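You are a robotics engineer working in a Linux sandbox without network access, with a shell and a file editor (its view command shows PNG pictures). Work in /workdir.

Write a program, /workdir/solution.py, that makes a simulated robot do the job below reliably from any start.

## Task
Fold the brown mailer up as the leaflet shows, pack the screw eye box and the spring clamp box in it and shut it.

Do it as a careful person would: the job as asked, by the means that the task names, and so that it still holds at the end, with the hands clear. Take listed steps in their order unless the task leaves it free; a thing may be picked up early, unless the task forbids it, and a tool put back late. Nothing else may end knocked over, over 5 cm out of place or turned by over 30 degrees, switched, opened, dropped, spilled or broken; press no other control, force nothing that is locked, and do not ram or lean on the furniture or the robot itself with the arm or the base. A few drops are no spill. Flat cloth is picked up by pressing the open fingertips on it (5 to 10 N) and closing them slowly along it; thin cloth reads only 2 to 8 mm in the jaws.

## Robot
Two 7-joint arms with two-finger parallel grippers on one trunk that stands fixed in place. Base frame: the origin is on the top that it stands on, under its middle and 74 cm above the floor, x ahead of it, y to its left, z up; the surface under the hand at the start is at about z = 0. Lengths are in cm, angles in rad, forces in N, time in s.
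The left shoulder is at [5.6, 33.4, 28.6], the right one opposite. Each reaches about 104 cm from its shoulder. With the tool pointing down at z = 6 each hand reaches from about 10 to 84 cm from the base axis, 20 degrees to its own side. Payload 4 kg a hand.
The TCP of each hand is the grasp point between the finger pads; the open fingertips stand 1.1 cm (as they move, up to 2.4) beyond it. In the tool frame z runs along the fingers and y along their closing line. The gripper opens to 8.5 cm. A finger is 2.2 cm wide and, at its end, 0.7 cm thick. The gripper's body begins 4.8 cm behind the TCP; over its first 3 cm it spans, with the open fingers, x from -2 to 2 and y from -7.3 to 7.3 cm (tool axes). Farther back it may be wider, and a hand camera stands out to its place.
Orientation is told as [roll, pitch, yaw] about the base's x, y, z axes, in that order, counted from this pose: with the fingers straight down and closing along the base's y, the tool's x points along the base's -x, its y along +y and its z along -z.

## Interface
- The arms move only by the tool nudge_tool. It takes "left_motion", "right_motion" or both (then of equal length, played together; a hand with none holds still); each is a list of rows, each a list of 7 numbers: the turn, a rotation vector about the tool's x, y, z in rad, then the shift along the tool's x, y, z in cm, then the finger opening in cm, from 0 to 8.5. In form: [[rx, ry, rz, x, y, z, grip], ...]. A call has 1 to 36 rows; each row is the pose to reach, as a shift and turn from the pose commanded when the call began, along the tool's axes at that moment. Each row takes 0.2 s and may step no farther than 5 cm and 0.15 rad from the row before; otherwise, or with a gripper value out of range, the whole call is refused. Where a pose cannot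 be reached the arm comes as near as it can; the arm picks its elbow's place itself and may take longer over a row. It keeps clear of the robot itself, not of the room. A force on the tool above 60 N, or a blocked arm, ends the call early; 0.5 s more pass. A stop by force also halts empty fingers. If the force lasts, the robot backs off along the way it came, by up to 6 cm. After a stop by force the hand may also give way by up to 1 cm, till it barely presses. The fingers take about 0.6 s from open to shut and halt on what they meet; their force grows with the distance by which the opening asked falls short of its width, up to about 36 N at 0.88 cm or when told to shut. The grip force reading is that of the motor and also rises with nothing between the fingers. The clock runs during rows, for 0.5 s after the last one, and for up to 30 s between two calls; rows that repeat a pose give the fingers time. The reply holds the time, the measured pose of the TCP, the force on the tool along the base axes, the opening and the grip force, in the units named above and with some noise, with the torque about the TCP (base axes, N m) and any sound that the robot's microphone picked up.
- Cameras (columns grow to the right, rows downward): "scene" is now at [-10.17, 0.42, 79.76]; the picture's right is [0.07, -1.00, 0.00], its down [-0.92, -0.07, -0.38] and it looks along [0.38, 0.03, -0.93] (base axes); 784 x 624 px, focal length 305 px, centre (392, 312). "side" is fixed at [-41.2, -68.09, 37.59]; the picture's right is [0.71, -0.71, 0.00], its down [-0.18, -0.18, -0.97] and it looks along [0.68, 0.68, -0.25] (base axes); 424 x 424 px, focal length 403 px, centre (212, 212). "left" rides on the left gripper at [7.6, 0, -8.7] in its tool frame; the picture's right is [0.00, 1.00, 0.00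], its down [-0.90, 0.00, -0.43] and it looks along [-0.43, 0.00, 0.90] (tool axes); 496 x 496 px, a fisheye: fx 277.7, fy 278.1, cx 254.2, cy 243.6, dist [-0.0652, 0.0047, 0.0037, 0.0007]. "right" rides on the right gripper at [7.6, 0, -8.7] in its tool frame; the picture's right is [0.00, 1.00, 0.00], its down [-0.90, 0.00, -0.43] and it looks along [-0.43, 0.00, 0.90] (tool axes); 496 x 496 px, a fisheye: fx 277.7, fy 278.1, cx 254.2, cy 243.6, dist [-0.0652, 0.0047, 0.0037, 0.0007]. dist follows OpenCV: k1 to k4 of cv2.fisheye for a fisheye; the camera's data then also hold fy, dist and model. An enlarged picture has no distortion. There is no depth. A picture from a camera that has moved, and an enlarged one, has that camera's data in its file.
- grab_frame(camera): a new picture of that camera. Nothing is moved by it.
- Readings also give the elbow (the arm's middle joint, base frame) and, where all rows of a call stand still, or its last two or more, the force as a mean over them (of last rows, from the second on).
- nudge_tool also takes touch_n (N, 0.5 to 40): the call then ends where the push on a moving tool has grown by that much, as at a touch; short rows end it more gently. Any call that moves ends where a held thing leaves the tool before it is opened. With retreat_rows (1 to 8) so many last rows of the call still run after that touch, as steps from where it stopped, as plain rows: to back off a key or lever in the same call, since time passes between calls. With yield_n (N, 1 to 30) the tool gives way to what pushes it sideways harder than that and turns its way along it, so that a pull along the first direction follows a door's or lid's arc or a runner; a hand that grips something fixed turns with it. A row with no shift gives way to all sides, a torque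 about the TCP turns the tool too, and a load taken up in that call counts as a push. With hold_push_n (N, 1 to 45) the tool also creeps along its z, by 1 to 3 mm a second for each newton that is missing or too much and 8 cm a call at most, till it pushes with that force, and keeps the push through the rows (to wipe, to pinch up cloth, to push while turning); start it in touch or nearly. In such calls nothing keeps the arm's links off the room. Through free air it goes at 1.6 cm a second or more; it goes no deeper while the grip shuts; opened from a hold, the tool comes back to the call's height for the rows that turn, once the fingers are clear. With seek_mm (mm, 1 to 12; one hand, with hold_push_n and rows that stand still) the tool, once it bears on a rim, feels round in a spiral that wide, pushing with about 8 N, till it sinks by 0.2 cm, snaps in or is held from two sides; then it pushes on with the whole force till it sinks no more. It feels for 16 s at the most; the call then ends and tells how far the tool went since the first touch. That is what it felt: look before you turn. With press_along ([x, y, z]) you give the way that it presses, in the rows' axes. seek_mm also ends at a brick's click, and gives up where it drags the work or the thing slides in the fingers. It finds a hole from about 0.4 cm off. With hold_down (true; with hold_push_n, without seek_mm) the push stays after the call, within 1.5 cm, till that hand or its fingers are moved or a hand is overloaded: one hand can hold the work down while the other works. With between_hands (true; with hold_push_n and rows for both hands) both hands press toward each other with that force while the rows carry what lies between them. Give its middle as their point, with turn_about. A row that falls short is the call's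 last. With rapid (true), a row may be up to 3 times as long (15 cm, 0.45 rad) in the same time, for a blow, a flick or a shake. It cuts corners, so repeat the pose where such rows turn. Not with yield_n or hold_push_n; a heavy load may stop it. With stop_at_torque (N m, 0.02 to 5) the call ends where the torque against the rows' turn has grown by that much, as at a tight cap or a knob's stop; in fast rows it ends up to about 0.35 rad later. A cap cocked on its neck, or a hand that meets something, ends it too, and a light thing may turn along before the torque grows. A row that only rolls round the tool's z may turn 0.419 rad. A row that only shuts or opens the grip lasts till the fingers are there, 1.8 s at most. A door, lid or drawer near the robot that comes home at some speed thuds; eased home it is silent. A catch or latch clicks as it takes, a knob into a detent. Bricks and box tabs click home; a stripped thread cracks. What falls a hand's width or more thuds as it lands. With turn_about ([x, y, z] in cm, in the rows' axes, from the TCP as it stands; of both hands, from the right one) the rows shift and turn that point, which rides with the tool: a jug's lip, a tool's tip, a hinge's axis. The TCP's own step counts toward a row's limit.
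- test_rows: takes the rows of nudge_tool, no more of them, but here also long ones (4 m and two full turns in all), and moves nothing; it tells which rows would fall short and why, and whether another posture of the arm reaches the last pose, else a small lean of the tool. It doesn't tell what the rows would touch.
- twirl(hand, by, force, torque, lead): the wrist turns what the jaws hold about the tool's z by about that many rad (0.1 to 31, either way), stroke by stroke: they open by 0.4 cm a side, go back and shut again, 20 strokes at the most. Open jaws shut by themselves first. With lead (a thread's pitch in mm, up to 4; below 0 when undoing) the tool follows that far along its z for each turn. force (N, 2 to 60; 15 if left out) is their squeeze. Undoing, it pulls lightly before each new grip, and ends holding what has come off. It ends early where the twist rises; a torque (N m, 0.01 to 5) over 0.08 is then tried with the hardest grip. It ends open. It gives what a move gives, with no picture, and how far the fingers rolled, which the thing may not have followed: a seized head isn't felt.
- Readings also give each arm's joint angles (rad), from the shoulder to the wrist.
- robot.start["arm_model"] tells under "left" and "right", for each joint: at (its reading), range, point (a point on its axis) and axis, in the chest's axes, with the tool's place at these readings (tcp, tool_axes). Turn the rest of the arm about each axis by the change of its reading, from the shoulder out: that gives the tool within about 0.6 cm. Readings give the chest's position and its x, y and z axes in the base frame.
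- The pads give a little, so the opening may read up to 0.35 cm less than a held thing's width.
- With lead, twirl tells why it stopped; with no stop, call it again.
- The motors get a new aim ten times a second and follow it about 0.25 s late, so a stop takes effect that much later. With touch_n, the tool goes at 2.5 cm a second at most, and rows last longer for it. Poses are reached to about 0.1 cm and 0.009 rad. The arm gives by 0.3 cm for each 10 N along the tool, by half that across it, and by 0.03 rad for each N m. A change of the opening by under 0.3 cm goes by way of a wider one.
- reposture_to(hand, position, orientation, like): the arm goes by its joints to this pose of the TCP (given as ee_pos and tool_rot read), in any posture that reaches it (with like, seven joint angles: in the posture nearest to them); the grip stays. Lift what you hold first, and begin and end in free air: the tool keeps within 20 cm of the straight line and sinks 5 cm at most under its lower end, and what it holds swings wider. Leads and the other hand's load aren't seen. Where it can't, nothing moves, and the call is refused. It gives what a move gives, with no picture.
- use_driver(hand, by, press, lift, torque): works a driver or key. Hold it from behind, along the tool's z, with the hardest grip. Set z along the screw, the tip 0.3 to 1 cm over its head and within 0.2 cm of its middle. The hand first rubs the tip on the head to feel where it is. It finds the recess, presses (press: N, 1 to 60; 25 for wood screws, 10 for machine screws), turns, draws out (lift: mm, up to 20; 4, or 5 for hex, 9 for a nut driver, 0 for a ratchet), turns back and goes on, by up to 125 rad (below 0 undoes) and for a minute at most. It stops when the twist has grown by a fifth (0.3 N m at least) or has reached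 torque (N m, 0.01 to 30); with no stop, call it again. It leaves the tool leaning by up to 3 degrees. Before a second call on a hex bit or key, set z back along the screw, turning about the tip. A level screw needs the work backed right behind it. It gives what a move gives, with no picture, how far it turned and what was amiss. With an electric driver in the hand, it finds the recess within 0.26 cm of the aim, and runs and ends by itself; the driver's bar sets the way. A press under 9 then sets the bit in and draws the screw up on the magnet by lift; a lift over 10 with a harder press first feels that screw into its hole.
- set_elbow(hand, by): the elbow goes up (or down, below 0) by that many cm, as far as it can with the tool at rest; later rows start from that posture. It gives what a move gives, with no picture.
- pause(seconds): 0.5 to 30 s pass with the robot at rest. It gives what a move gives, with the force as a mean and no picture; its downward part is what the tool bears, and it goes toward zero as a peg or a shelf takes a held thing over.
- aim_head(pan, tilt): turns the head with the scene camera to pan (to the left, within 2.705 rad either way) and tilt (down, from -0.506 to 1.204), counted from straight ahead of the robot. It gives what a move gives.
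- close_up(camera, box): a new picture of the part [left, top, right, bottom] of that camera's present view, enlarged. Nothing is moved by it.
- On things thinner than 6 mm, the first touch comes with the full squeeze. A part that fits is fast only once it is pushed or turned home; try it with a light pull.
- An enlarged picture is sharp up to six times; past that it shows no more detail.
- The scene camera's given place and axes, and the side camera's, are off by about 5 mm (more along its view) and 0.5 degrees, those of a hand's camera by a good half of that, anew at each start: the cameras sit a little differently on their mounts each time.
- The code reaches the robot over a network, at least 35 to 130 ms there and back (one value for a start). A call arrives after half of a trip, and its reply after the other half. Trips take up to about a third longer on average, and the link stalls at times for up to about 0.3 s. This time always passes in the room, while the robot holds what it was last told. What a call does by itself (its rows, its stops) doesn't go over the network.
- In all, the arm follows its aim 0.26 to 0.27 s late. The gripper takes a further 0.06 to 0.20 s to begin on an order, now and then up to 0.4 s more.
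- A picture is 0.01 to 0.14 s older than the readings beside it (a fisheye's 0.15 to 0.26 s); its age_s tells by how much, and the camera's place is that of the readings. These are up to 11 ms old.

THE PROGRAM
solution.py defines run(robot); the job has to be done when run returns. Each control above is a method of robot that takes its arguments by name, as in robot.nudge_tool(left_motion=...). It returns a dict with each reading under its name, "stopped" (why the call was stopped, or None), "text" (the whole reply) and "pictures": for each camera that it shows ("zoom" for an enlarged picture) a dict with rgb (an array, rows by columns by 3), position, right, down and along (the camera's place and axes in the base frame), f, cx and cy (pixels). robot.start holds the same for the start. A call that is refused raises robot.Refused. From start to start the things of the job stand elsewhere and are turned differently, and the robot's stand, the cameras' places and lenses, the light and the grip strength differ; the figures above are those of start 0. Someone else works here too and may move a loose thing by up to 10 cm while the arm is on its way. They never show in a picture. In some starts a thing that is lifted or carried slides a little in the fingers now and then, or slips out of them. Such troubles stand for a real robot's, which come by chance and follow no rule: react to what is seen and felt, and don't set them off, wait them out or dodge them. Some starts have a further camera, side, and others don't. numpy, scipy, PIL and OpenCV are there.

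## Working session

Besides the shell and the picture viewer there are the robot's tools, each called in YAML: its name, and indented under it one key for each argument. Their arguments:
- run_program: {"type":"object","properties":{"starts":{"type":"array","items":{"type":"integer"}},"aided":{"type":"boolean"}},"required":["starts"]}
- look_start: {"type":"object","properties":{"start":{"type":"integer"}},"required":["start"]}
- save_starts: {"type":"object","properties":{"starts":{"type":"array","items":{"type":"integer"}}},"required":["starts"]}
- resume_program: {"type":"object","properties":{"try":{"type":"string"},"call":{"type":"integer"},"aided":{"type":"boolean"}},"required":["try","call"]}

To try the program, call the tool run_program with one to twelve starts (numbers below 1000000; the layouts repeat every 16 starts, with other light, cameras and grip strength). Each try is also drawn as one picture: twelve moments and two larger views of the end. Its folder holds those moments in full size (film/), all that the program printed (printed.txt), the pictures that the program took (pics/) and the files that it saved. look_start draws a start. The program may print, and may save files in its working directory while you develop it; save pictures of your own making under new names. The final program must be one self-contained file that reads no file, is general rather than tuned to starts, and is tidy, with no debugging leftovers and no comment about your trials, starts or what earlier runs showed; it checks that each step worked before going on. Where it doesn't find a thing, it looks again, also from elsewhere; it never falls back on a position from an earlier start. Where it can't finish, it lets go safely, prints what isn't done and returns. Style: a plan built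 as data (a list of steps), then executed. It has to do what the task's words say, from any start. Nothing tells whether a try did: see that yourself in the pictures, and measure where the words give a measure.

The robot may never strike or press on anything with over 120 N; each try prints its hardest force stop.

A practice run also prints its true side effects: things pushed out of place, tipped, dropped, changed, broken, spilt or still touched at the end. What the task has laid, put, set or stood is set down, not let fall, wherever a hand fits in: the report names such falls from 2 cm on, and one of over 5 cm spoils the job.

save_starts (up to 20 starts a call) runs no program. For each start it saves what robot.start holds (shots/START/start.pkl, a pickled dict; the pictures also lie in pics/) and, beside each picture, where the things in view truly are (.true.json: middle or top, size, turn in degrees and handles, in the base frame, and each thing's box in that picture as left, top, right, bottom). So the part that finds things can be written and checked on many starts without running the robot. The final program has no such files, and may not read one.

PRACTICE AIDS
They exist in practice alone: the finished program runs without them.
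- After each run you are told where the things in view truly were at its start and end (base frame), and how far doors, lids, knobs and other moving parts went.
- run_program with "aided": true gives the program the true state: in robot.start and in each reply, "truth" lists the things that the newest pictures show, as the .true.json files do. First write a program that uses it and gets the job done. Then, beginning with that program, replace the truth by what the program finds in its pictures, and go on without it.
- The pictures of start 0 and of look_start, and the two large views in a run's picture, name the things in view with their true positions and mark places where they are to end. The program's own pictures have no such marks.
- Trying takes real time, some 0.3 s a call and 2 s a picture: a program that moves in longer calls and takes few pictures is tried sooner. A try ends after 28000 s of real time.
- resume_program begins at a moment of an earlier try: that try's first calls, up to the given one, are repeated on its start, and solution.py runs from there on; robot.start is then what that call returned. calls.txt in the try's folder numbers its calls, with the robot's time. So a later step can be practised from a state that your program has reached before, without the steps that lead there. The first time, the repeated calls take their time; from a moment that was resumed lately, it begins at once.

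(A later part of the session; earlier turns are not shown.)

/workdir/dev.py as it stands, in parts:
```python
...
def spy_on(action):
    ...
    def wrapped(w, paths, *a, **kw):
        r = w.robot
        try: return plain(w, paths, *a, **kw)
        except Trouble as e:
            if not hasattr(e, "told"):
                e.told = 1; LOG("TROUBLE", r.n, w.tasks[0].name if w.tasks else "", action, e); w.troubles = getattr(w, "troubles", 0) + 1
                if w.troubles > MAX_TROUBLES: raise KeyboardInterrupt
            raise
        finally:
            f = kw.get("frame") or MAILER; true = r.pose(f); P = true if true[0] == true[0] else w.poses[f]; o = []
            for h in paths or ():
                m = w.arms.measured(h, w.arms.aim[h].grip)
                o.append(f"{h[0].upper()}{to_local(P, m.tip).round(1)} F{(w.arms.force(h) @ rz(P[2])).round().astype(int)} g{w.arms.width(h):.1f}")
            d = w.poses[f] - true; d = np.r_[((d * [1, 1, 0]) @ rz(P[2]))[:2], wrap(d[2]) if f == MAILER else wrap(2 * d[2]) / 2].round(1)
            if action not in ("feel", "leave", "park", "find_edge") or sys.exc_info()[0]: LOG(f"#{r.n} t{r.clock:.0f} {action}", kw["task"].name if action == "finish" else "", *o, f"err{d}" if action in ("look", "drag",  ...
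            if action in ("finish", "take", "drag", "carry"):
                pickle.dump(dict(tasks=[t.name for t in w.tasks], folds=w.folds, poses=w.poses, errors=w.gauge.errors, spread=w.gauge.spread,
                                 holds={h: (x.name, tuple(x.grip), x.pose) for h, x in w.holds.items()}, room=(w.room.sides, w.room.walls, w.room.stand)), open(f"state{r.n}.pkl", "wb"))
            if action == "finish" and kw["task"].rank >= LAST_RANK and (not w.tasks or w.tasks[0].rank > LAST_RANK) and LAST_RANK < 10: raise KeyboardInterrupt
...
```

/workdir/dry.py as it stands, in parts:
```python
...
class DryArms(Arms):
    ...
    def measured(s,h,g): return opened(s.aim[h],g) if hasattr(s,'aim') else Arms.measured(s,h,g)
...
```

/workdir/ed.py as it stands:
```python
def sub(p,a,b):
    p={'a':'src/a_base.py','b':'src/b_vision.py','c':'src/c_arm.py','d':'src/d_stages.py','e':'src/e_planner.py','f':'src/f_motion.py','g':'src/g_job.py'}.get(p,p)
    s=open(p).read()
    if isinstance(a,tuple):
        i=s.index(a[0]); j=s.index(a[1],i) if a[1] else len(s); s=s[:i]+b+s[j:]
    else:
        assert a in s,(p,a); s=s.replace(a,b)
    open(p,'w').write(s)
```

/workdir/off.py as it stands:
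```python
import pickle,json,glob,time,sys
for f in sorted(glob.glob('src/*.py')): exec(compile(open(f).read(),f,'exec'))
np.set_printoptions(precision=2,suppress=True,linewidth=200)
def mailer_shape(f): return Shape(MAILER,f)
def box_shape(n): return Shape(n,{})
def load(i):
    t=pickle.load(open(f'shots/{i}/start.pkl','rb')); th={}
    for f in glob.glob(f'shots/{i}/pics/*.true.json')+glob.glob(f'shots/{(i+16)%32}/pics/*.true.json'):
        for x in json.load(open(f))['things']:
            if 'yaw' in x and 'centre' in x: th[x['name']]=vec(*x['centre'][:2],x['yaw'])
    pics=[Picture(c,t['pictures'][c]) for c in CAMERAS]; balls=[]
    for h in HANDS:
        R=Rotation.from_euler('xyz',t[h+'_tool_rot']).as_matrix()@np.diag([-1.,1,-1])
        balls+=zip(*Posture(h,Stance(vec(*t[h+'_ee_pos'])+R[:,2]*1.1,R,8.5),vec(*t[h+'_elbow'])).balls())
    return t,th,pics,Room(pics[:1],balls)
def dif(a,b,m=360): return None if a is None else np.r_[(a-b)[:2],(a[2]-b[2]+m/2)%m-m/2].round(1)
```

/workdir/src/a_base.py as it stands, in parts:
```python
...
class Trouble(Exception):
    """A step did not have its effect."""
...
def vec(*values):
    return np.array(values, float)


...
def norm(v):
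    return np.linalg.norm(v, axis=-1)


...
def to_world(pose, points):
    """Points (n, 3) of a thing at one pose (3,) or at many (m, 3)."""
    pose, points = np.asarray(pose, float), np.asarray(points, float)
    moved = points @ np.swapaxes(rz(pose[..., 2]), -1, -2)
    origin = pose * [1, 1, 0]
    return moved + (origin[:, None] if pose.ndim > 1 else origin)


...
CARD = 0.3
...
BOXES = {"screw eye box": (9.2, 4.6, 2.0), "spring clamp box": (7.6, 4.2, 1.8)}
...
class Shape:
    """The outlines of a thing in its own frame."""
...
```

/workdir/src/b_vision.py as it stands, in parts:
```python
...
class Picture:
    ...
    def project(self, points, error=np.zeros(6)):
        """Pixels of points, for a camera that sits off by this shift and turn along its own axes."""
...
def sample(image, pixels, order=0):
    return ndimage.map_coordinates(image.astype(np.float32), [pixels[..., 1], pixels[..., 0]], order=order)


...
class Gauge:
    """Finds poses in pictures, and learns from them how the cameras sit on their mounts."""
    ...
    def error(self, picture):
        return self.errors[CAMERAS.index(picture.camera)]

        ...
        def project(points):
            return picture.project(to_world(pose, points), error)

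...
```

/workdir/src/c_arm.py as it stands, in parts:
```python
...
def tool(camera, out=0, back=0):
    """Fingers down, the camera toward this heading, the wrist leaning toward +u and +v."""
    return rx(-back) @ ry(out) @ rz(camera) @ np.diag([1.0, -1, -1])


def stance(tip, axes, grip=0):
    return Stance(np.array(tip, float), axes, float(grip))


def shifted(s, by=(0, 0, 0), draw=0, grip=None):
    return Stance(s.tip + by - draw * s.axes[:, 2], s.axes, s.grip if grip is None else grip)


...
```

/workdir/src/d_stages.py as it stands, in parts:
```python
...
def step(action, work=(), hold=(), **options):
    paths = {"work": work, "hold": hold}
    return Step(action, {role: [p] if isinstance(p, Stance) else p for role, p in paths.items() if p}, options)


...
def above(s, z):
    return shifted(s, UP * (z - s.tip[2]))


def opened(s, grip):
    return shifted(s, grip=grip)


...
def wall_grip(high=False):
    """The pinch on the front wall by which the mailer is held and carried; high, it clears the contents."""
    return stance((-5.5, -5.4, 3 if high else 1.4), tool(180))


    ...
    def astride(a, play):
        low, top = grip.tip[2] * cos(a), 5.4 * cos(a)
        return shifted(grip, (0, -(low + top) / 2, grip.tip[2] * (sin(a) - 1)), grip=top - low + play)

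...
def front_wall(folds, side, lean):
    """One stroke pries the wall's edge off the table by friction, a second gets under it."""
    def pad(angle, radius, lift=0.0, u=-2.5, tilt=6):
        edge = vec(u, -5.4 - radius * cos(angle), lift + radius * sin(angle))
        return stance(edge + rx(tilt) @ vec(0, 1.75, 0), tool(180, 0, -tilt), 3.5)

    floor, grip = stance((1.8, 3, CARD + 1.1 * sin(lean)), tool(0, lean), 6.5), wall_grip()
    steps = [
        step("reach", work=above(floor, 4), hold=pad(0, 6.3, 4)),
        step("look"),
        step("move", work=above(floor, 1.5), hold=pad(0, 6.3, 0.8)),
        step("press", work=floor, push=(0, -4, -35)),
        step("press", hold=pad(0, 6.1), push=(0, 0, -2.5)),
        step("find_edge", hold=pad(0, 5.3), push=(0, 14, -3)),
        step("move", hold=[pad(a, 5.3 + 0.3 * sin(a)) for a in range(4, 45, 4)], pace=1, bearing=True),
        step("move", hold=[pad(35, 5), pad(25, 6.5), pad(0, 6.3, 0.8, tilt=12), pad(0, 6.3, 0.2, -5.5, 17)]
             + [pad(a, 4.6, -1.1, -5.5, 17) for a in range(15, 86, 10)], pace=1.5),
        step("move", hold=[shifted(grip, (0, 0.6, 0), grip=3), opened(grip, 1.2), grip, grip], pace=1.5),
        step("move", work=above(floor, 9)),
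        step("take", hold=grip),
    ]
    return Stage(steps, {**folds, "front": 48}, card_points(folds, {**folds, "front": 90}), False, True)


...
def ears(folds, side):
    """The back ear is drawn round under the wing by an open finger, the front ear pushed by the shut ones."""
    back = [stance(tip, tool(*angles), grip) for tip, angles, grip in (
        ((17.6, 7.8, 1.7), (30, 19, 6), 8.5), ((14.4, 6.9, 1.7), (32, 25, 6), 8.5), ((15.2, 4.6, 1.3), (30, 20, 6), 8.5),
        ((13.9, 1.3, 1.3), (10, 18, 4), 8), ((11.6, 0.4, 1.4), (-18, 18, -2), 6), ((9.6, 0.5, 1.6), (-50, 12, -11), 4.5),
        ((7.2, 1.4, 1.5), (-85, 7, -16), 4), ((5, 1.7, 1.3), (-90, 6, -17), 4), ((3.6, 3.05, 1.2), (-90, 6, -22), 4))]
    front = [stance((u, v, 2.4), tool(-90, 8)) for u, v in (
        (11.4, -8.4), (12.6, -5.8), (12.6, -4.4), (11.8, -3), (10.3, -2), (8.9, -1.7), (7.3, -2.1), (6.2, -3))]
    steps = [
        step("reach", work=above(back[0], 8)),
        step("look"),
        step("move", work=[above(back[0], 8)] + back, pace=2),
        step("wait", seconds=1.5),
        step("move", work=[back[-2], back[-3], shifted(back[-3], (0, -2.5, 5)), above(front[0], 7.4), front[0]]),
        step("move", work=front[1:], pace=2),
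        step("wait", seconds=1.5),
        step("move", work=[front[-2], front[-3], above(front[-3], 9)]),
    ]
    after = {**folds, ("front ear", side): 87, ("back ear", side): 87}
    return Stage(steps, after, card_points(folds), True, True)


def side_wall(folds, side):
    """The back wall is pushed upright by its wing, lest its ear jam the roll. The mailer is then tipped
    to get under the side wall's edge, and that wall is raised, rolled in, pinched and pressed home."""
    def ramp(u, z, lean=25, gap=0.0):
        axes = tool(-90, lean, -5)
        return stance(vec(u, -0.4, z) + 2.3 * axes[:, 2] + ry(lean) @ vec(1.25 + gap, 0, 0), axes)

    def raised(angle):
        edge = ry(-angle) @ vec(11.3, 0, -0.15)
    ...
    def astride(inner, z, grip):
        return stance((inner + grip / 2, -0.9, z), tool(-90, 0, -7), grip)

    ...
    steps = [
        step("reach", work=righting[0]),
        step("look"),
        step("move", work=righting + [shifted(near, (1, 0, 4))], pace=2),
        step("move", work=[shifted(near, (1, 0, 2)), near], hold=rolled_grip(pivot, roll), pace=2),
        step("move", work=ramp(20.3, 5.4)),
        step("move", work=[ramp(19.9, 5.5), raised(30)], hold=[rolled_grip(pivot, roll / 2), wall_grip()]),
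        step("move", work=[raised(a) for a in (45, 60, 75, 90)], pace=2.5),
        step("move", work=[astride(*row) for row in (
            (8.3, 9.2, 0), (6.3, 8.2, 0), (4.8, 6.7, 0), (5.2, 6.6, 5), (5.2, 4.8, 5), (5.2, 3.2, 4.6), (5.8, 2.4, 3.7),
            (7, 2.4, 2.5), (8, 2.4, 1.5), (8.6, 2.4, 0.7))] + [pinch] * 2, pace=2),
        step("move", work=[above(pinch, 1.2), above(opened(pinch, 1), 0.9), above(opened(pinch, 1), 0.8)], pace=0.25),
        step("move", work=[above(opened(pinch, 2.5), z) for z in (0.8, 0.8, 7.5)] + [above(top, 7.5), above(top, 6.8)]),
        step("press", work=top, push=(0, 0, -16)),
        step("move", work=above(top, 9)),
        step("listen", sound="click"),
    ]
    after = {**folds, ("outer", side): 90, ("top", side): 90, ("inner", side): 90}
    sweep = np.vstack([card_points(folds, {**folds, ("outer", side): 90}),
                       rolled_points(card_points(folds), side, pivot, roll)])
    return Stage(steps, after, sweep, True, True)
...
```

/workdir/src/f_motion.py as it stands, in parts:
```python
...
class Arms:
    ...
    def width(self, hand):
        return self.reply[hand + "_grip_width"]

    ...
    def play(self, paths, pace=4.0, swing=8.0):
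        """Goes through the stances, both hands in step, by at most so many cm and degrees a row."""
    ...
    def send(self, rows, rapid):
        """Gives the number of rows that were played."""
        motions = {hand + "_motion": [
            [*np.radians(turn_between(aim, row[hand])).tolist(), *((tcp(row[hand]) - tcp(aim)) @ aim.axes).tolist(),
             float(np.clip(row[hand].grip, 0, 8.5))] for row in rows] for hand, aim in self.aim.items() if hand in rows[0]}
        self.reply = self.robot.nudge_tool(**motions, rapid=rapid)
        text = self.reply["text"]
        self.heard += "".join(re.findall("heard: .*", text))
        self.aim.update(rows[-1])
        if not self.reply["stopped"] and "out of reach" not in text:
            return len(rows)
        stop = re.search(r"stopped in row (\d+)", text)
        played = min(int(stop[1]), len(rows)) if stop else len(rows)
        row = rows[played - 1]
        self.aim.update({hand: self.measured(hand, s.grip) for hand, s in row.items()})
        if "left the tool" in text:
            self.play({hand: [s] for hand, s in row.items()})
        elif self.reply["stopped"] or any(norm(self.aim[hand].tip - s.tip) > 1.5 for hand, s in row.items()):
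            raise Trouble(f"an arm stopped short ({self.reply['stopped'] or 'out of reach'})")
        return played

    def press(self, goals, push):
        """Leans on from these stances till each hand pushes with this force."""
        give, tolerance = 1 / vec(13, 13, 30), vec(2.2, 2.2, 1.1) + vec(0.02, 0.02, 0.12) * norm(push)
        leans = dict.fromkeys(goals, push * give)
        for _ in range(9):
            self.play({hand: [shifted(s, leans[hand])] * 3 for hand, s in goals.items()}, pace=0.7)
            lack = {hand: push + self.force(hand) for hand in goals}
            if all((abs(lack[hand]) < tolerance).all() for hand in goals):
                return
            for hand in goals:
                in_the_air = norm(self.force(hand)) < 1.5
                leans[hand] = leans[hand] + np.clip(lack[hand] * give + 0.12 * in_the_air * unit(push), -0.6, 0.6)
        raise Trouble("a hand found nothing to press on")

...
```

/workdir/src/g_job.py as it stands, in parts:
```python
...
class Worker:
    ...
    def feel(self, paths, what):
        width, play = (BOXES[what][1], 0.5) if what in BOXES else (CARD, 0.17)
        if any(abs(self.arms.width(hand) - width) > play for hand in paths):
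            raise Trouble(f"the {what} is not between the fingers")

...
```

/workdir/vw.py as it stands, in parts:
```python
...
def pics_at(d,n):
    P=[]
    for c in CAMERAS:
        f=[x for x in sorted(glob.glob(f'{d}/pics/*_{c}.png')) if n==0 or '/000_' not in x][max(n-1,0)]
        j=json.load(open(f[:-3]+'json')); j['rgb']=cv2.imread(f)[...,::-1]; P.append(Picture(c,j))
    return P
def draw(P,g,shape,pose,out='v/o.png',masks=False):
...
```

```bash
cd /workdir && ./sm 065
```

```text
== runs/065_start0
TROUBLE 269 roll in the right wall listen there was no click
   unseen 277 screw eye box (np.int64(59), 67, np.float32(0.1388889))
   unseen 280 screw eye box (np.int64(55), 67, np.float32(0.15972222))
   unseen 288 screw eye box (np.int64(41), 48, np.float32(0.15277778))
   unseen 293 screw eye box (np.int64(72), 84, np.float32(0.15277778))
   unseen 299 screw eye box (np.int64(37), 57, np.float32(0.1388889))
   unseen 303 screw eye box (np.int64(34), 59, np.float32(0.11805555))
TROUBLE 316 roll in the right wall look the mailer has moved
END 316 537.3 77 BW=88 FW=86 LBE=78 LFE=4 RBE=89 RFE=88 RIW=44 ROW=48 RWT=49
== runs/065_start11
   ! 45 stopped in row 5 (right hand): the force on the tool passed its limit at 60 N (the readings are from after the stop); the commanded pose is now the measured one
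TROUBLE 45 raise the front wall press an arm stopped short (stopped in row 5 (right hand): the force on the tool passed its limit at 60 N (the readings are from after the
   unseen 154 mailer (np.int64(259), 298, np.float32(0.12710765))
   unseen 157 mailer (np.int64(258), 298, np.float32(0.12840466))
TROUBLE 222 roll in the right wall listen there was no click
END 222 428.0 54 BW=89 FW=90 LBE=90 LFE=90 LIW=108 LOW=90 LWT=70 RBE=86 RFE=87
== runs/065_start12
   unseen 93 mailer (np.int64(253), 274, np.float32(0.13229571))
TROUBLE 217 roll in the right wall look the mailer has moved
   unseen 261 screw eye box (np.int64(64), 99, np.float32(0.36805555))
   unseen 264 screw eye box (np.int64(126), 150, np.float32(0.18055555))
TROUBLE 274 pack the screw eye box look the screw eye box has moved
END 274 491.9 55 BW=90 FW=90 LBE=90 LFE=90 LIW=95 LOW=90 LWT=84 RBE=90 RFE=90 RIW=99 ROW=90 RWT=80
== runs/065_start15
TROUBLE 70 raise the back wall feel the mailer is not between the fingers
TROUBLE 82 raise the back wall feel the mailer is not between the fingers
END 82 183.2 37 FW=86
== runs/065_start21
   unseen 9 spring clamp box (np.int64(91), 92, np.float32(0.103174604))
   unseen 12 spring clamp box (np.int64(90), 92, np.float32(0.103174604))
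   unseen 18 spring clamp box (np.int64(90), 104, np.float32(0.12698413))
   unseen 23 spring clamp box (np.int64(102), 107, np.float32(0.11904762))
TROUBLE 256 pack the screw eye box feel the screw eye box is not between the fingers
   ! 363 stopped in row 9 (right hand): the arm was blocked; the commanded pose is now the measured one
TROUBLE 363 tuck in the wings move an arm stopped short (stopped in row 9 (right hand): the arm was blocked; the commanded pose is now the measured one)
END 363 626.6 49 BW=91 FW=90 LBE=90 LFE=90 LIW=98 LLW=86 LOW=90 LWT=81 L=38 RBE=90 RFE=90 RIW=97 RLW=86 ROW=90 RWT=82 TF=16
== runs/065_start3
TROUBLE 222 roll in the right wall listen there was no click
TROUBLE 256 roll in the right wall listen there was no click
END 256 436.7 53 BW=89 FW=90 LBE=88 LFE=88 RBE=84 RFE=84 RIW=61 ROW=15 RWT=48
== runs/065_start4
   unseen 0 screw eye box (np.int64(84), 121, np.float32(0.1388889))
   unseen 3 screw eye box (np.int64(84), 125, np.float32(0.125))
   unseen 18 screw eye box (np.int64(104), 110, np.float32(0.16666667))
   unseen 21 screw eye box (np.int64(103), 109, np.float32(0.1736111))
   unseen 25 screw eye box (np.int64(95), 109, np.float32(0.20833333))
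   ! 223 stopped in row 4 (right hand): the force on the tool passed its limit at 60 N (the readings are from after the stop); the commanded pose is now the measured one
TROUBLE 223 raise the front wall press an arm stopped short (stopped in row 4 (right hand): the force on the tool passed its limit at 60 N (the readings are from after th
   unseen 230 spring clamp box (np.int64(41), 82, np.float32(0.0))
   ! 245 stopped in row 5 (right hand): the force on the tool passed its limit at 60 N (the readings are from after the stop); the commanded pose is now the measured one
TROUBLE 245 raise the front wall press an arm stopped short (stopped in row 5 (right hand): the force on the tool passed its limit at 60 N (the readings are from after th
END 245 411.9 83 
== runs/065_start8
   unseen 0 spring clamp box (np.int64(50), 93, np.float32(0.0))
TROUBLE 59 raise the front wall press a hand found nothing to press on
   unseen 66 screw eye box (np.int64(7), 7, np.float32(0.0))
   unseen 69 screw eye box (np.int64(7), 7, np.float32(0.0))
   unseen 77 screw eye box (np.int64(7), 7, np.float32(0.013888889))
TROUBLE 222 roll in the right wall listen there was no click
END 222 368.5 54 BW=89 FW=89 LBE=88 LFE=85 RBE=89 RFE=88 RIW=47 ROW=48 RWT=49
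```

```bash
cd /workdir && cat > ln <<'E'
#!/bin/bash
# ./ln RUN START FROM TO : log lines of calls FROM..TO
awk -v a=$3 -v b=$4 '{if (match($0,/^#[0-9]+/)) n=substr($0,2,RLENGTH-1)+0; if (n>=a && n<=b) print}' runs/$1_start$2/log.txt | grep -v " wait " | sed -E 's/ +/ /g; s/\[ /[/g; s/ \]/]/g; s/\. / /g; s/\.\]/]/g; s/ F\[-?[01] -?[01] -?[01]\]//g; s/ t[0-9]+ / /; s/ move / /; s/ g0.0//g' | cut -c1-${5:-200}
E
chmod +x ln; ./ln 065 11 38 62; echo; ./ln 065 4 215 224;  ./ln 065 4 240 245; echo; ./ln 065 8 44 60; cat qq.py | head -20; for c in "11 43" "11 44" "11 45" "4 221" "4 222" "4 223"; do set -- $c; awk -v n=$2 '$1==0 && $NF==n' runs/065_start$1/q.txt; done
```

```text
#39 look err[-0.1 -0.1 0.3] 438/456,0.00
#40 R[1.6 2.8 1.5] g6.5 L[-2.5 -10.1 0.9] g3.5 
#42 press R[1.6 2.6 0.2] F[-1 4 32] g6.8 
#44 press L[-2.5 -9.9 0.2] g3.5 
 ! 45 stopped in row 5 (right hand): the force on the tool passed its limit at 60 N (the readings are from after the stop); the commanded pose is now the measured one
TROUBLE 45 raise the front wall press an arm stopped short (stopped in row 5 (right hand): the force on the tool passed its limit at 60 N (the readings are from after the stop); the commanded pose is 
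#45 press L[-2.6 -9.3 0.2] g3.5 err[-0.2 -0.6 0.3] 
#45 find_edge L[-2.6 -9.3 0.2] g3.5 err[-0.2 -0.6 0.3] 
#48 park err[-0.2 -0.6 0.3] 
#49 park err[-0.2 -0.6 0.3] 
#54 reach R[1.7 2.6 4.1] g6.5 L[-2.6 -10.2 4.1] g3.5 
#57 look err[-0.1 -0.2 -0.4] 432/446,0.00
#58 R[1.7 2.6 1.5] g6.5 L[-2.8 -10.2 0.9] g3.5 
#60 press R[1.7 2.3 0.2] F[-1 3 32] g6.8 

#216 look err[0.1 -0 -0.2] 390/396,0.00
#217 R[1.9 2.9 1.5] g6.5 L[-2.4 -10 1] g3.5 
#220 press R[1.7 2.8 0.5] F[1 5 31] g7.0 
#222 press L[-2.5 -9.8 0.2] F[1 -1 3] g3.5 
 ! 223 stopped in row 4 (right hand): the force on the tool passed its limit at 60 N (the readings are from after the stop); the commanded pose is now the measured one
TROUBLE 223 raise the front wall press an arm stopped short (stopped in row 4 (right hand): the force on the tool passed its limit at 60 N (the readings are from after the stop); the commanded pose is
#223 press L[-2.2 -9.2 0.2] g3.5 
#223 find_edge L[-2.2 -9.2 0.2] g3.5 
#242 press R[1.7 2.6 0.4] F[0 4 32] g7.0 
#244 press L[-2.6 -9.7 0.2] F[1 -1 3] g3.5 
 ! 245 stopped in row 5 (right hand): the force on the tool passed its limit at 60 N (the readings are from after the stop); the commanded pose is now the measured one
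TROUBLE 245 raise the front wall press an arm stopped short (stopped in row 5 (right hand): the force on the tool passed its limit at 60 N (the readings are from after the stop); the commanded pose is
#245 press L[-2.5 -9.1 0.2] g3.5 err[0.1 -0.5 1.6] 
#245 find_edge L[-2.5 -9.1 0.2] g3.5 err[0.1 -0.5 1.6] 
END 245 411.9 83 

#45 look err[0 0.2 0.3] 353/369,0.01
#46 R[-1.8 3.1 1.6] g6.5 L[2.3 -9.7 1.1] g3.5 
#48 press R[-1.7 2.7 0.4] F[0 4 34] g7.1 
#49 press L[2.2 -9.4 0.2] F[0 0 4] g3.5 
 ! 51 stopped in row 3 (left hand): the held thing left the tool; the commanded pose is now the measured one
TROUBLE 59 raise the front wall press a hand found nothing to press on
#59 press L[2.2 -9.2 0.2] F[-1 -6 5] g3.6 err[0 -4.3 -7.7] 
#59 find_edge L[2.2 -9.2 0.2] F[-1 -6 5] g3.6 err[0 -4.3 -7.7] 
import sys, numpy as np, glob
exec("".join(open(f).read() for f in sorted(glob.glob("src/*.py"))))
np.set_printoptions(precision=1, suppress=True, linewidth=200)
run, a, b = sys.argv[1], int(sys.argv[2]), int(sys.argv[3])
q = np.loadtxt(f"runs/{run}/q.txt"); calls = {int(l.split()[0]): l.split()[3] for l in open(f"runs/{run}/calls.txt") if l[0].isdigit()}
last = {}
for n in sorted(set(q[:, -1].astype(int))):
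    P = {}
    for r in q[q[:, -1] == n]:
        h = "left" if r[0] else "right"
        axes = Rotation.from_euler("xyz", r[4:7]).as_matrix() @ tool(180)
        s = stance(r[1:4] + axes[:, 2] * 2.2, axes, 4); P[h] = (Posture(h, s), Posture(h, s, r[14:17]), r)
    if a <= n <= b:
        o = []
        for h, (m, t, r) in P.items():
            if n == a or h not in last or abs(r[1:7] - last[h][1:7]).max() > 0.1: o.append(f"{h[0]} {r[1:4]} j7 {np.degrees(r[13]) * (1 if h == 'right' else -1):.0f}/{m.last_joint:.0f} drift {norm(m.elbow - t.elbow):.0f}")
        g = [ball_gap(P['left'][i].limbs, P['left'][i].limb_radii, P['right'][i].limbs, P['right'][i].limb_radii) for i in (0, 1)]
        print(n, calls.get(n, '')[:5], *o, "gap %.1f/%.1f" % tuple(g))
    last = {h: P[h][2] for h in P}
0 17.8 0.65 2.0 -0.007 -0.094 -0.361 1.347 0.641 0.051 2.147 0.173 0.375 1.312 11.98 -8.59 62.23 43
0 17.8 0.65 2.0 -0.007 -0.094 -0.361 1.347 0.641 0.051 2.147 0.173 0.375 1.312 11.98 -8.59 62.23 44
0 17.74 0.64 2.15 -0.014 -0.09 -0.363 1.337 0.639 0.04 2.142 0.171 0.389 1.314 12.21 -8.63 62.19 45
0 11.5 9.66 2.11 -0.012 -0.374 -0.732 1.693 0.855 0.117 1.649 0.213 0.922 0.651 2.61 -1.34 56.22 221
0 11.5 9.66 2.11 -0.012 -0.374 -0.732 1.693 0.855 0.117 1.649 0.213 0.923 0.651 2.56 -1.4 56.13 222
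0 11.47 9.73 2.32 -0.016 -0.375 -0.733 1.689 0.855 0.113 1.641 0.211 0.935 0.651 2.43 -1.25 56.42 223
```

```bash
cd /workdir && ./ln 065 15 50 82; echo; ./ln 065 0 205 269
```

```text
#52 press R[-1.7 2.4 0.1] F[-3 3 32] g7.2 
#53 press L[2.6 -9.8 0.2] F[1 1 4] g3.5 
#54 press L[2.6 -9 0.2] F[2 -13 1] g3.8 
#55 L[2.5 -7.4 4] F[2 -10 3] g3.7 FW=44 
#56 L[5.5 -4.6 4] F[1 -6 1] g3.6 FW=77 
#57 L[5.4 -5.5 1.4] g0.2 FW=90 
 ! 58 stopped in row 3 (right hand): the held thing left the tool; the commanded pose is now the measured one
#59 R[-1.6 3.1 9] g6.5 
#59 take L[5.4 -5.4 1.5] F[1 -1 2] g0.2 
#59 finish raise the front wall 437/457,0.02
#60 L[5.1 -8 9.2] g5.0 err[0.1 -1.2 -0.5] FW=48 
#66 reach L[-5.5 -9 8.7] g7.5 err[0.1 -1.2 -0.5] 
#69 look err[0.1 -0.1 -0] 345/368,0.01
#70 L[-5.4 -5.8 1.6] g0.6 err[0.1 -0.5 -0] FW=83 
TROUBLE 70 raise the back wall feel the mailer is not between the fingers
#70 feel L[-5.4 -5.8 1.6] g0.6 err[0.1 -0.5 -0] 
#70 take L[-5.4 -5.8 1.6] g0.6 err[0.1 -0.5 -0] 
#72 park err[0.1 -2.3 1] FW=48 
#73 park err[0.1 -2.3 1] 
#78 reach L[-5.4 -7.7 9] g7.6 
#81 look err[-0 -0.1 -0.4] 340/357,0.00
#82 L[-5.4 -5.6 1.4] F[0 -1 2] g0.5 FW=86 
TROUBLE 82 raise the back wall feel the mailer is not between the fingers
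#82 feel L[-5.4 -5.6 1.4] F[0 -1 2] g0.5 
#82 take L[-5.4 -5.6 1.4] F[0 -1 2] g0.5 
END 82 183.2 37 FW=86

#205 R[-4.2 2.2 1.2] g4.0 err[-0.4 -0.4 3.7] BW=87 LBE=140 
#207 R[-11.6 -8.3 2.3] LBE=79 
#208 R[-6.8 -6.7 2.4] F[-1 -6 -1] err[-1.6 -2 14.7] BW=84 LFE=5 
#210 R[-9.2 -1.9 8.9] BW=82 RBE=-28 
 seen/true RLW -9/1 LLW -10/1 LFE 87/4
#213 finish fold in the left ears 266/307,0.01
#216 carry err[-0.1 -0 -0.2] 
#217 L[5.4 -7 9] g5.0 FW=86 
#223 reach R[-5.6 -6.8 9] g7.6 
 seen/true RLW -10/1 LLW -9/1 LFE 87/4
#226 look err[-0.1 0 -0.6] 345/373,0.03
#227 R[-5.6 -5.4 1.5] g0.3 FW=90 
#227 take R[-5.6 -5.4 1.5] g0.3 
#231 carry err[-0.2 0.1 -0.2] 
#235 reach L[17.4 7.8 8] g8.5 
 seen/true LFE 87/4
#238 look err[-0 -0 -0.1] 330/369,0.04
#244 L[3.7 3 1.2] F[0 -2 0] g4.0 RBE=156 
#246 L[11.4 -8.4 2.3] RBE=90 
#247 L[6.1 -2.9 2.4] RFE=160 
#249 L[8.9 -1.7 9] RFE=88 
 seen/true LFE 87/4 LBE 87/78
#252 finish fold in the right ears 310/327,0.02
#254 carry err[-0.1 -0 -0.2] 
#255 reach L[16.3 9.9 12] 
 seen/true LFE 87/4 LBE 88/78
#258 look err[0 0 -0.3] 306/372,0.02
#259 L[22.6 -0.3 6.3] BW=92 
#260 L[21.8 -0.2 2.2] R[-5.9 -5.3 3.6] g0.3 FW=85 LOW=3 
#261 L[20.7 -0.4 2.7] LWT=3 
#262 L[19.4 -0.3 3.2] F[2 -1 -1] R[-5.6 -5.4 1.5] F[-1 1 2] g0.3 FW=90 RIW=10 ROW=19 RWT=11 
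#263 L[10.8 -0.3 9.3] BW=90 RIW=6 ROW=84 RWT=7 
#264 L[8.6 -1 2.6] F[-2 0 3] g1.8 RIW=78 ROW=89 RWT=87 
#265 L[8.6 -1 2.5] F[3 6 38] g1.8 
#266 L[9 0.5 6.9] RIW=51 ROW=50 RWT=58 
#268 press L[9 0.5 6] F[1 2 14] RIW=57 RWT=64 
#269 L[8.9 0.5 9] RIW=44 RWT=49 
TROUBLE 269 roll in the right wall listen there was no click
#269 listen 
```

```bash
cd /workdir; for s in 0 3 8 11 12 21; do echo "== $s"; grep -a -B3 "press  [LR]\[ *-\?[89]\.[0-9 ]* *0\.[0-9]* *[56]\." runs/065_start$s/log.txt | grep -v "^--" | sed -E 's/ +/ /g; s/\[ /[/g; s/ \]/]/g; s/ t[0-9]+ / /; s/ move / /' | cut -c1-130; done; echo; ./ln 065 0 186 205
```

```text
== 0
#264 L[8.6 -1. 2.6] F[-2 0 3] g1.8 RIW=78 ROW=89 RWT=87 
#265 L[8.6 -1. 2.5] F[3 6 38] g1.8 
#266 L[9. 0.5 6.9] F[0 1 0] g0.0 RIW=51 ROW=50 RWT=58 
#268 press L[9. 0.5 6.] F[1 2 14] g0.0 RIW=57 RWT=64 
== 3
#218 L[8.6 -0.8 2.5] F[-4 0 4] g1.7 RIW=84 ROW=89 RWT=83 
#219 L[8.6 -0.8 2.1] F[-10 1 34] g1.8 
#220 L[9.3 0.6 6.9] F[0 -1 -1] g0.0 RIW=105 RWT=70 
#221 press L[9.1 0.6 6.1] F[-2 1 14] g0.0 
== 8
== 11
#218 R[-8.7 -1. 2.5] F[4 0 6] g1.7 LIW=83 LOW=89 LWT=84 
#219 R[-8.7 -1. 2.2] F[6 3 41] g1.8 
#220 R[-9. 0.5 6.8] F[0 0 -1] g0.0 LIW=108 LWT=70 
#221 press R[-9.1 0.5 6.1] F[1 2 16] g0.0 
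== 12
 ! 192 heard: click, click
#192 R[-9. -0.8 0.7] F[1 0 1] g1.1 LIW=95 LWT=84 
#193 R[-8.8 0.7 6.7] F[0 0 -1] g0.0 
#194 press R[-8.8 0.6 6.] F[1 2 19] g0.0 
 ! 244 heard: click, click
#244 L[9. -1. 0.7] F[0 0 0] g0.9 RIW=100 RWT=80 
#245 L[9. 0.3 6.8] F[0 0 0] g0.0 
#247 press L[9. 0.4 6.] F[0 1 14] g0.0 
== 21
 ! 180 heard: click, click
#180 L[9. -0.8 0.8] F[-3 0 0] g1.1 RIW=98 RWT=83 
#181 L[9.3 0.6 6.9] F[0 1 0] g0.0 
#182 press L[9.2 0.6 6.] F[-1 2 14] g0.0 
 ! 228 heard: click, click
#228 L[-8.9 -0.8 0.8] F[0 0 0] g1.1 LIW=99 LWT=81 
#229 L[-8.9 0.5 6.8] F[0 0 0] g0.0 
#231 press L[-8.9 0.6 6.] F[1 0 14] g0.0 

#188 finish crease both walls 209/244,0.02
#191 reach L[5.7 -6.9 8.9] g7.6 
#194 look err[0 0 0.1] 280/318,0.02
#195 L[5.6 -5.5 1.3] g0.3 FW=89 
#195 take L[5.6 -5.5 1.3] g0.3 
#197 carry err[0.1 0.1 -0.2] 
#198 reach R[-17.7 8.1 8] g8.5 
#201 look err[-0 -0 -0.3] 304/323,0.03
#205 R[-4.2 2.2 1.2] g4.0 err[-0.4 -0.4 3.7] BW=87 LBE=140 
```

```bash
cd /workdir
python3 qq.py 065_start0 197 216; grep -a "^20[0-9]" runs/065_start0/calls.txt | cut -c1-100; ./ln 065 12 205 218;  ./ln 065 12 250 274; ./ln 065 21 240 270; python3 qq.py 065_start21 355 363
```

```text
197 nudge l [18.1 -9.9  3.7] j7 -122/-125 drift 2 r [ 45.5 -56.1  27.4] j7 -43/-47 drift 2 gap 18.8/18.1
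198 nudge r [ 36.  -30.5   9.1] j7 -36/-46 drift 2 gap 15.0/15.8
202 nudge r [ 33.5 -21.6   3. ] j7 -22/-23 drift 5 gap 10.7/12.9
203 nudge r [ 30.6 -20.1   3.7] j7 -8/9 drift 7 gap 8.5/9.4
204 nudge r [ 24.6 -20.1   3.4] j7 -1/29 drift 9 gap 2.2/2.2
207 nudge r [ 35.4 -12.8   4.7] j7 24/40 drift 9 gap 8.7/10.6
208 nudge l [ 17.7 -10.2   3.8] j7 -123/-126 drift 2 r [ 28.9 -16.1   4.8] j7 22/40 drift 8 gap 5.6/5.6
210 nudge l [18.  -9.9  3.7] j7 -122/-125 drift 2 r [ 31.  -18.2  11.3] j7 32/44 drift 8 gap 8.3/8.3
215 nudge r [ 37.5 -33.1  27.4] j7 45/46 drift 1 gap 17.6/18.0
216 nudge l [20.1 -9.9  3.7] j7 -124/-128 drift 2 gap 18.3/18.8
200 334.1 s grab_frame
201 334.3 s grab_frame
202 338.1 s nudge_tool
203 341.1 s nudge_tool
204 343.1 s nudge_tool
205 344.1 s set_elbow
206 346.2 s pause
207 349.3 s nudge_tool
208 352.0 s nudge_tool
209 354.1 s pause
#206 look err[0.1 0 -0] 364/416,0.01
#207 R[-5.4 -5.4 1.4] g0.3 
#207 take R[-5.4 -5.4 1.4] g0.3 
#209 carry err[3.8 0.2 -0.1] 
#214 reach L[20.5 10 12] err[4 0.1 -0.1] 
TROUBLE 217 roll in the right wall look the mailer has moved
#217 look err[1 0.1 0.2] 168/259,0.04
#251 finish roll in the right wall 212/253,0.02
#253 carry err[0.2 0.2 -0] 
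#254 R[-5.4 -7 9] g5.0 
#258 reach R[1 -3.2 6.9] g7.2 err[2.4 -3.1 7.9] 
 unseen 261 screw eye box (np.int64(64), 99, np.float32(0.36805555))
 unseen 264 screw eye box (np.int64(126), 150, np.float32(0.18055555))
TROUBLE 274 pack the screw eye box look the screw eye box has moved
#274 look err[-0.1 0.1 0.1] 73/113,0.04
END 274 491.9 55 BW=90 FW=90 LBE=90 LFE=90 LIW=95 LOW=90 LWT=84 RBE=90 RFE=90 RIW=99 ROW=90 RWT=80
#244 reach L[-1.1 0.4 7] g7.3 
#247 look err[0 -0.1 -0.4] 106/132,0.02
#248 L[-1.4 -0 0.4] g7.3 
#249 L[-1.4 -0 0.3] g4.6 
#250 L[-1.4 0.1 4] g4.6 
#250 take L[-1.4 0.1 4] g4.6 
 ! 251 stopped in row 4 (left hand): the held thing left the tool; the commanded pose is now the measured one
TROUBLE 256 pack the screw eye box feel the screw eye box is not between the fingers
#256 feel L[-2.8 -3.8 8.7] g3.7 
#256 reach L[-2.8 -3.8 8.7] g3.7 
#258 park 
#259 park 
 seen/true LFE 79/90
#266 reach L[-5.5 -7 9] g7.6 
#269 look err[0.1 -0.1 -0.3] 330/386,0.01
#270 L[-5.6 -5.4 1.4] g0.3 
#270 take L[-5.6 -5.4 1.4] g0.3 
357 nudge l [29.5 35.9 13.9] j7 82/74 drift 3 r [26.1 14.4 13.9] j7 -160/-166 drift 2 gap 11.3/11.6
358 nudge l [31.  35.1 13.9] j7 51/39 drift 5 r [27.6 14.8 13.8] j7 -127/-127 drift 1 gap 10.4/10.5
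359 nudge l [31.6 33.3 13.9] j7 19/-0 drift 7 r [29.  16.3 13.8] j7 -89/-83 drift 4 gap 7.2/7.2
361 nudge l [36.4 32.1  9.9] j7 9/-6 drift 7 r [33.8 15.9 10. ] j7 -57/-61 drift 7 gap 6.4/6.4
362 nudge l [32.2 28.6 13.8] j7 -17/-11 drift 6 gap 14.2/14.2
363 nudge r [36.1 11.  14. ] j7 -55/-58 drift 8 gap 18.0/18.0
```

```bash
cd /workdir && cat vw.py | cut -c1-250; ls runs/065_start0/pics | sed -n '1,6p'; ls runs/065_start0/look2[01]*; python3 vw.py 065_start0 213
```

```text
# python3 vw.py RUN CALL : overlay of the look that ended at this call
exec(open('off.py').read())
def pics_at(d,n):
    P=[]
    for c in CAMERAS:
        f=[x for x in sorted(glob.glob(f'{d}/pics/*_{c}.png')) if n==0 or '/000_' not in x][max(n-1,0)]
        j=json.load(open(f[:-3]+'json')); j['rgb']=cv2.imread(f)[...,::-1]; P.append(Picture(c,j))
    return P
def draw(P,g,shape,pose,out='v/o.png',masks=False):
    T=[]
    for p in P:
        im=np.ascontiguousarray(p.data['rgb'][...,::-1]); e=g.error(p); c=p.project(to_world(pose,np.zeros((1,3))),e)[0]
        if masks: im=im.copy(); im[p.masks['table']]=(0,160,0); im[p.masks[shape.name]]=(0,140,255)
        k,o=(1,vec(0,0)) if p.camera!='scene' else (2.5,c-99)
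        im=cv2.warpAffine(im,np.array([[k,0,-k*o[0]],[0,k,-k*o[1]]]),(496,496))
        for q in shape.outlines: cv2.polylines(im,[np.rint((p.project(to_world(pose,q),e)-o)*k).astype(np.int32)],True,(255,255,0),1)
        for s in g.edges(p,e,shape,pose,0.6)[2]: cv2.circle(im,tuple(np.rint((s-o)*k).astype(int).tolist()),2,(0,0,255),-1)
        T.append(im)
    cv2.imwrite(out,np.hstack(T)); return np.hstack(T)
if __name__=='__main__':
    d='runs/'+sys.argv[1]; n=sys.argv[2]; L=pickle.load(open(f'{d}/look{n}.pkl','rb')); g=Gauge(); g.errors,g.spread=L['errors'],L['spread']
    P=pics_at(d,L['k']); sh=mailer_shape(L['folds']) if L['name']==MAILER else box_shape(L['name'])
    f=g.fit(P,sh,L['last'] if L['last'] is not None else L['true']); print(L['last'],L['true'],f and (f[0],{k:round(v) for k,v in f[1].folds.items()}),g.quality); draw(P,g,f[1] if f else sh,f[0] if f else L['true'] if L['true'][0]==L['true'][0] else 
000_left.json
000_left.png
000_right.json
000_right.png
000_scene.json
000_scene.png
runs/065_start0/look201.pkl
runs/065_start0/look213.pkl
[  21.62  -16.9  -199.31] [ 21.4 -16.9 161. ] (array([  21.48,  -16.9 , -199.38]), {'front': 90, 'back': 85, 'floor': 1, 'lid': 6, ('wing', 1): -9, ('wing', -1): -10, ('front ear', 1): -10, ('front ear', -1): 87, ('back ear', 1): -29, ('back ear', -1): 87, 'flap': 1, ('outer', 1): 0, ('top', 1): 0, ('inner', 1): 0, ('outer', -1): 1, ('top', -1): 0, ('inner', -1): 0}) (np.int64(266), 307, np.float32(0.009727626))
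```

View /workdir/v/o.png

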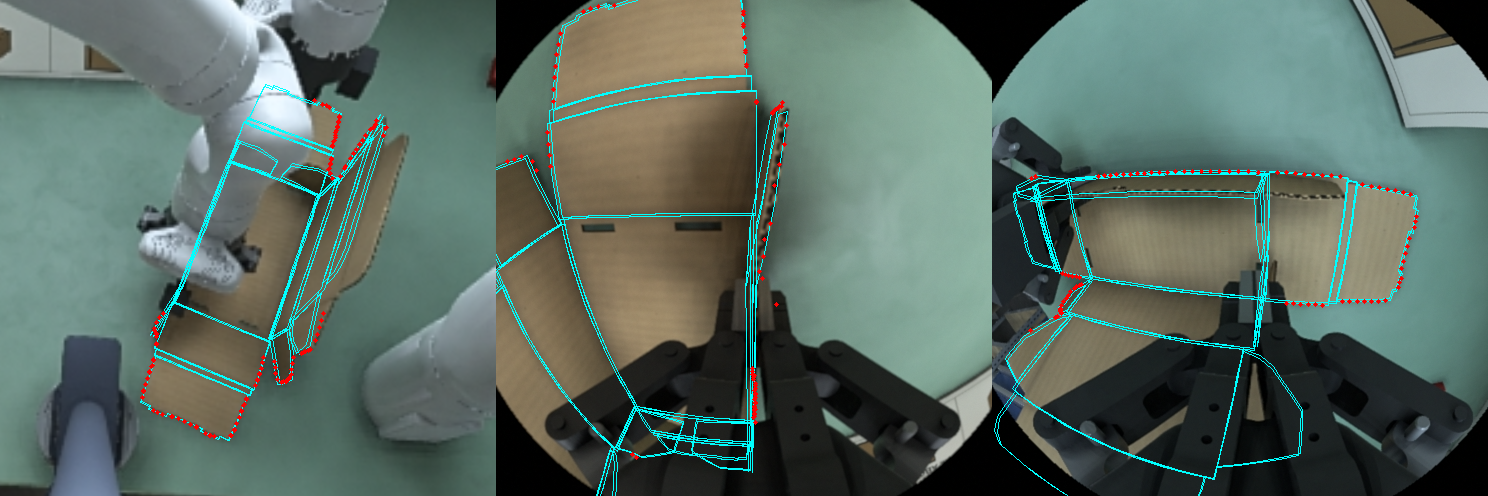

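```bash
cd /workdir && python3 - <<'E'
from ed import sub
sub('d',('''    front = [stance((u, v, 2.4), tool(-90, 8))''','''    after = {**folds, ("front ear", side): 87'''),'''    front = [stance((u, v, 2.4), tool(-90, 8)) for u, v in (
        (13.2, -9), (13.9, -6.6), (13.5, -4.6), (12.2, -2.8), (10.4, -1.4), (8.6, -1.2), (7.2, -1.9), (6.3, -2.95))]

    def feel_ear(v, lean, then):
        pinch = stance((9, v, 2.4), tool(-90, 4, lean))
        return [step("move", work=[above(opened(pinch, 3.5), z) for z in (7, 2.4)] + [opened(pinch, 1), pinch, pinch], pace=3),
                step("feel", work=pinch, what="ear"),
                step("move", work=[opened(pinch, 2)] * 3 + [above(opened(pinch, 2), 7), *then])]

    steps = [
        step("reach", work=above(back[0], 8)),
        step("press", hold=wall_grip(), push=(0, 0, -13)),
        step("look"),
        step("move", work=[above(back[0], 8)] + back, pace=2),
        step("wait", seconds=1.5),
        step("move", work=[back[-2], back[-3], shifted(back[-3], (0, -1, 5.4))]),
        *feel_ear(1.7, -14, [above(front[0], 7), front[0]]),
        step("move", work=front[1:], pace=1.5),
        step("wait", seconds=1.5),
        step("move", work=[*front[:-5:-1], above(front[-4], 7)]),
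        *feel_ear(-2, 0, []),
        step("move", work=above(front[-4], 9), hold=wall_grip()),
    ]
''')
sub('d',('''        step("move", work=[astride(*row) for row in (''','''        step("move", work=[above(pinch, 1.2)'''),'''        step("move", work=[astride(*row) for row in (
            (8.3, 9.2, 0), (6.3, 8.2, 0), (4.8, 6.7, 0), (5.2, 6.6, 5), (5.2, 4.8, 5), (5.2, 3.2, 4.6), (5.8, 2, 3.7),
            (7, 1, 2.5), (8, 0.9, 1.5), (8.6, 0.9, 0.7), (8.95, 0.9, 0), (8.95, 0.9, 0))], pace=2),
        step("move", work=[above(opened(pinch, 1.3), z) for z in (0.9, 0.9, 0.9, 2.4)] + [pinch] * 3, pace=1),
''')
sub('d','''The back ear is drawn round under the wing by an open finger, the front ear pushed by the shut ones."""''','''The back ear is drawn round under the wing by an open finger, the front ear pushed by the shut ones.
    Each is then pinched where it should stand."""''')
sub('d','push=(0, -4, -35)','push=(0, -6, -37)')
sub('d','push=(0, 14, -3)','push=(0, 13.5, -3)')
sub('f','''        leans = dict.fromkeys(goals, push * give)''','''        leans = dict.fromkeys(goals, 0.65 * push * give)''')
sub('f','vec(2.2, 2.2, 1.1) + vec(0.02, 0.02, 0.12) * norm(push)','vec(1.8, 1.8, 1.2) + vec(0.02, 0.02, 0.08) * norm(push)')
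sub('f',('''        row = rows[played - 1]
''','''        return played'''),'''        row, meant = rows[played - 1], {**self.aim, **rows[played - 1]}
        self.aim.update({hand: self.measured(hand, s.grip) for hand, s in (meant if stop else row).items()})
        if "left the tool" in text:
            self.play({hand: [s] for hand, s in meant.items()}, pace=1)
        elif self.reply["stopped"] or any(norm(self.aim[hand].tip - s.tip) > 1.5 for hand, s in row.items()):
            raise Trouble(f"an arm stopped short ({self.reply['stopped'] or 'out of reach'})")
''')
sub('g','''        width, play = (BOXES[what][1], 0.5) if what in BOXES else (CARD, 0.17)
        if any(abs(self.arms.width(hand) - width) > play for hand in paths):''','''        least, most = BOXES[what][1] + vec(-0.5, 0.5) if what in BOXES else (0.12, 0.7)
        if not all(least < self.arms.width(hand) < most for hand in paths):''')
sub('dev.py','''g{w.arms.width(h):.1f}")''','''g{w.arms.width(h):.1f}" + (f" gf{w.arms.reply[h + '_gripper_force']:.0f}" if action == "take" else ""))''')
E
cat > /tmp/b.py <<'E'
exec(open('vw.py').read().split("if __name__")[0])
T=[]
for d,n in (("065_start0","277sc"),("065_start21","9sp"),("065_start11","154")):
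    d='runs/'+d; L=pickle.load(open(f'{d}/look{n}.pkl','rb')); g=Gauge(); g.errors,g.spread=L['errors'],L['spread']
    P=pics_at(d,L['k']); sh=Shape(L['name'],L['folds'])
    print([sample(p.masks["table"], p.project(to_world(L['true'],sh.edge+.5*sh.inward), g.error(p))).mean() for p in P])
    T.append(draw(P,g,sh,L['true'],masks=True))
cv2.imwrite('v/o.png',cv2.resize(np.vstack(T),None,fx=.8,fy=.8,interpolation=cv2.INTER_AREA))
E
python3 /tmp/b.py
```

```text
[np.float32(0.14583333), np.float32(0.0069444445), np.float32(0.013888889)]
[np.float32(0.11904762), np.float32(0.0), np.float32(0.22222222)]
[np.float32(0.007133593), np.float32(0.13294423), np.float32(0.009727626)]
```

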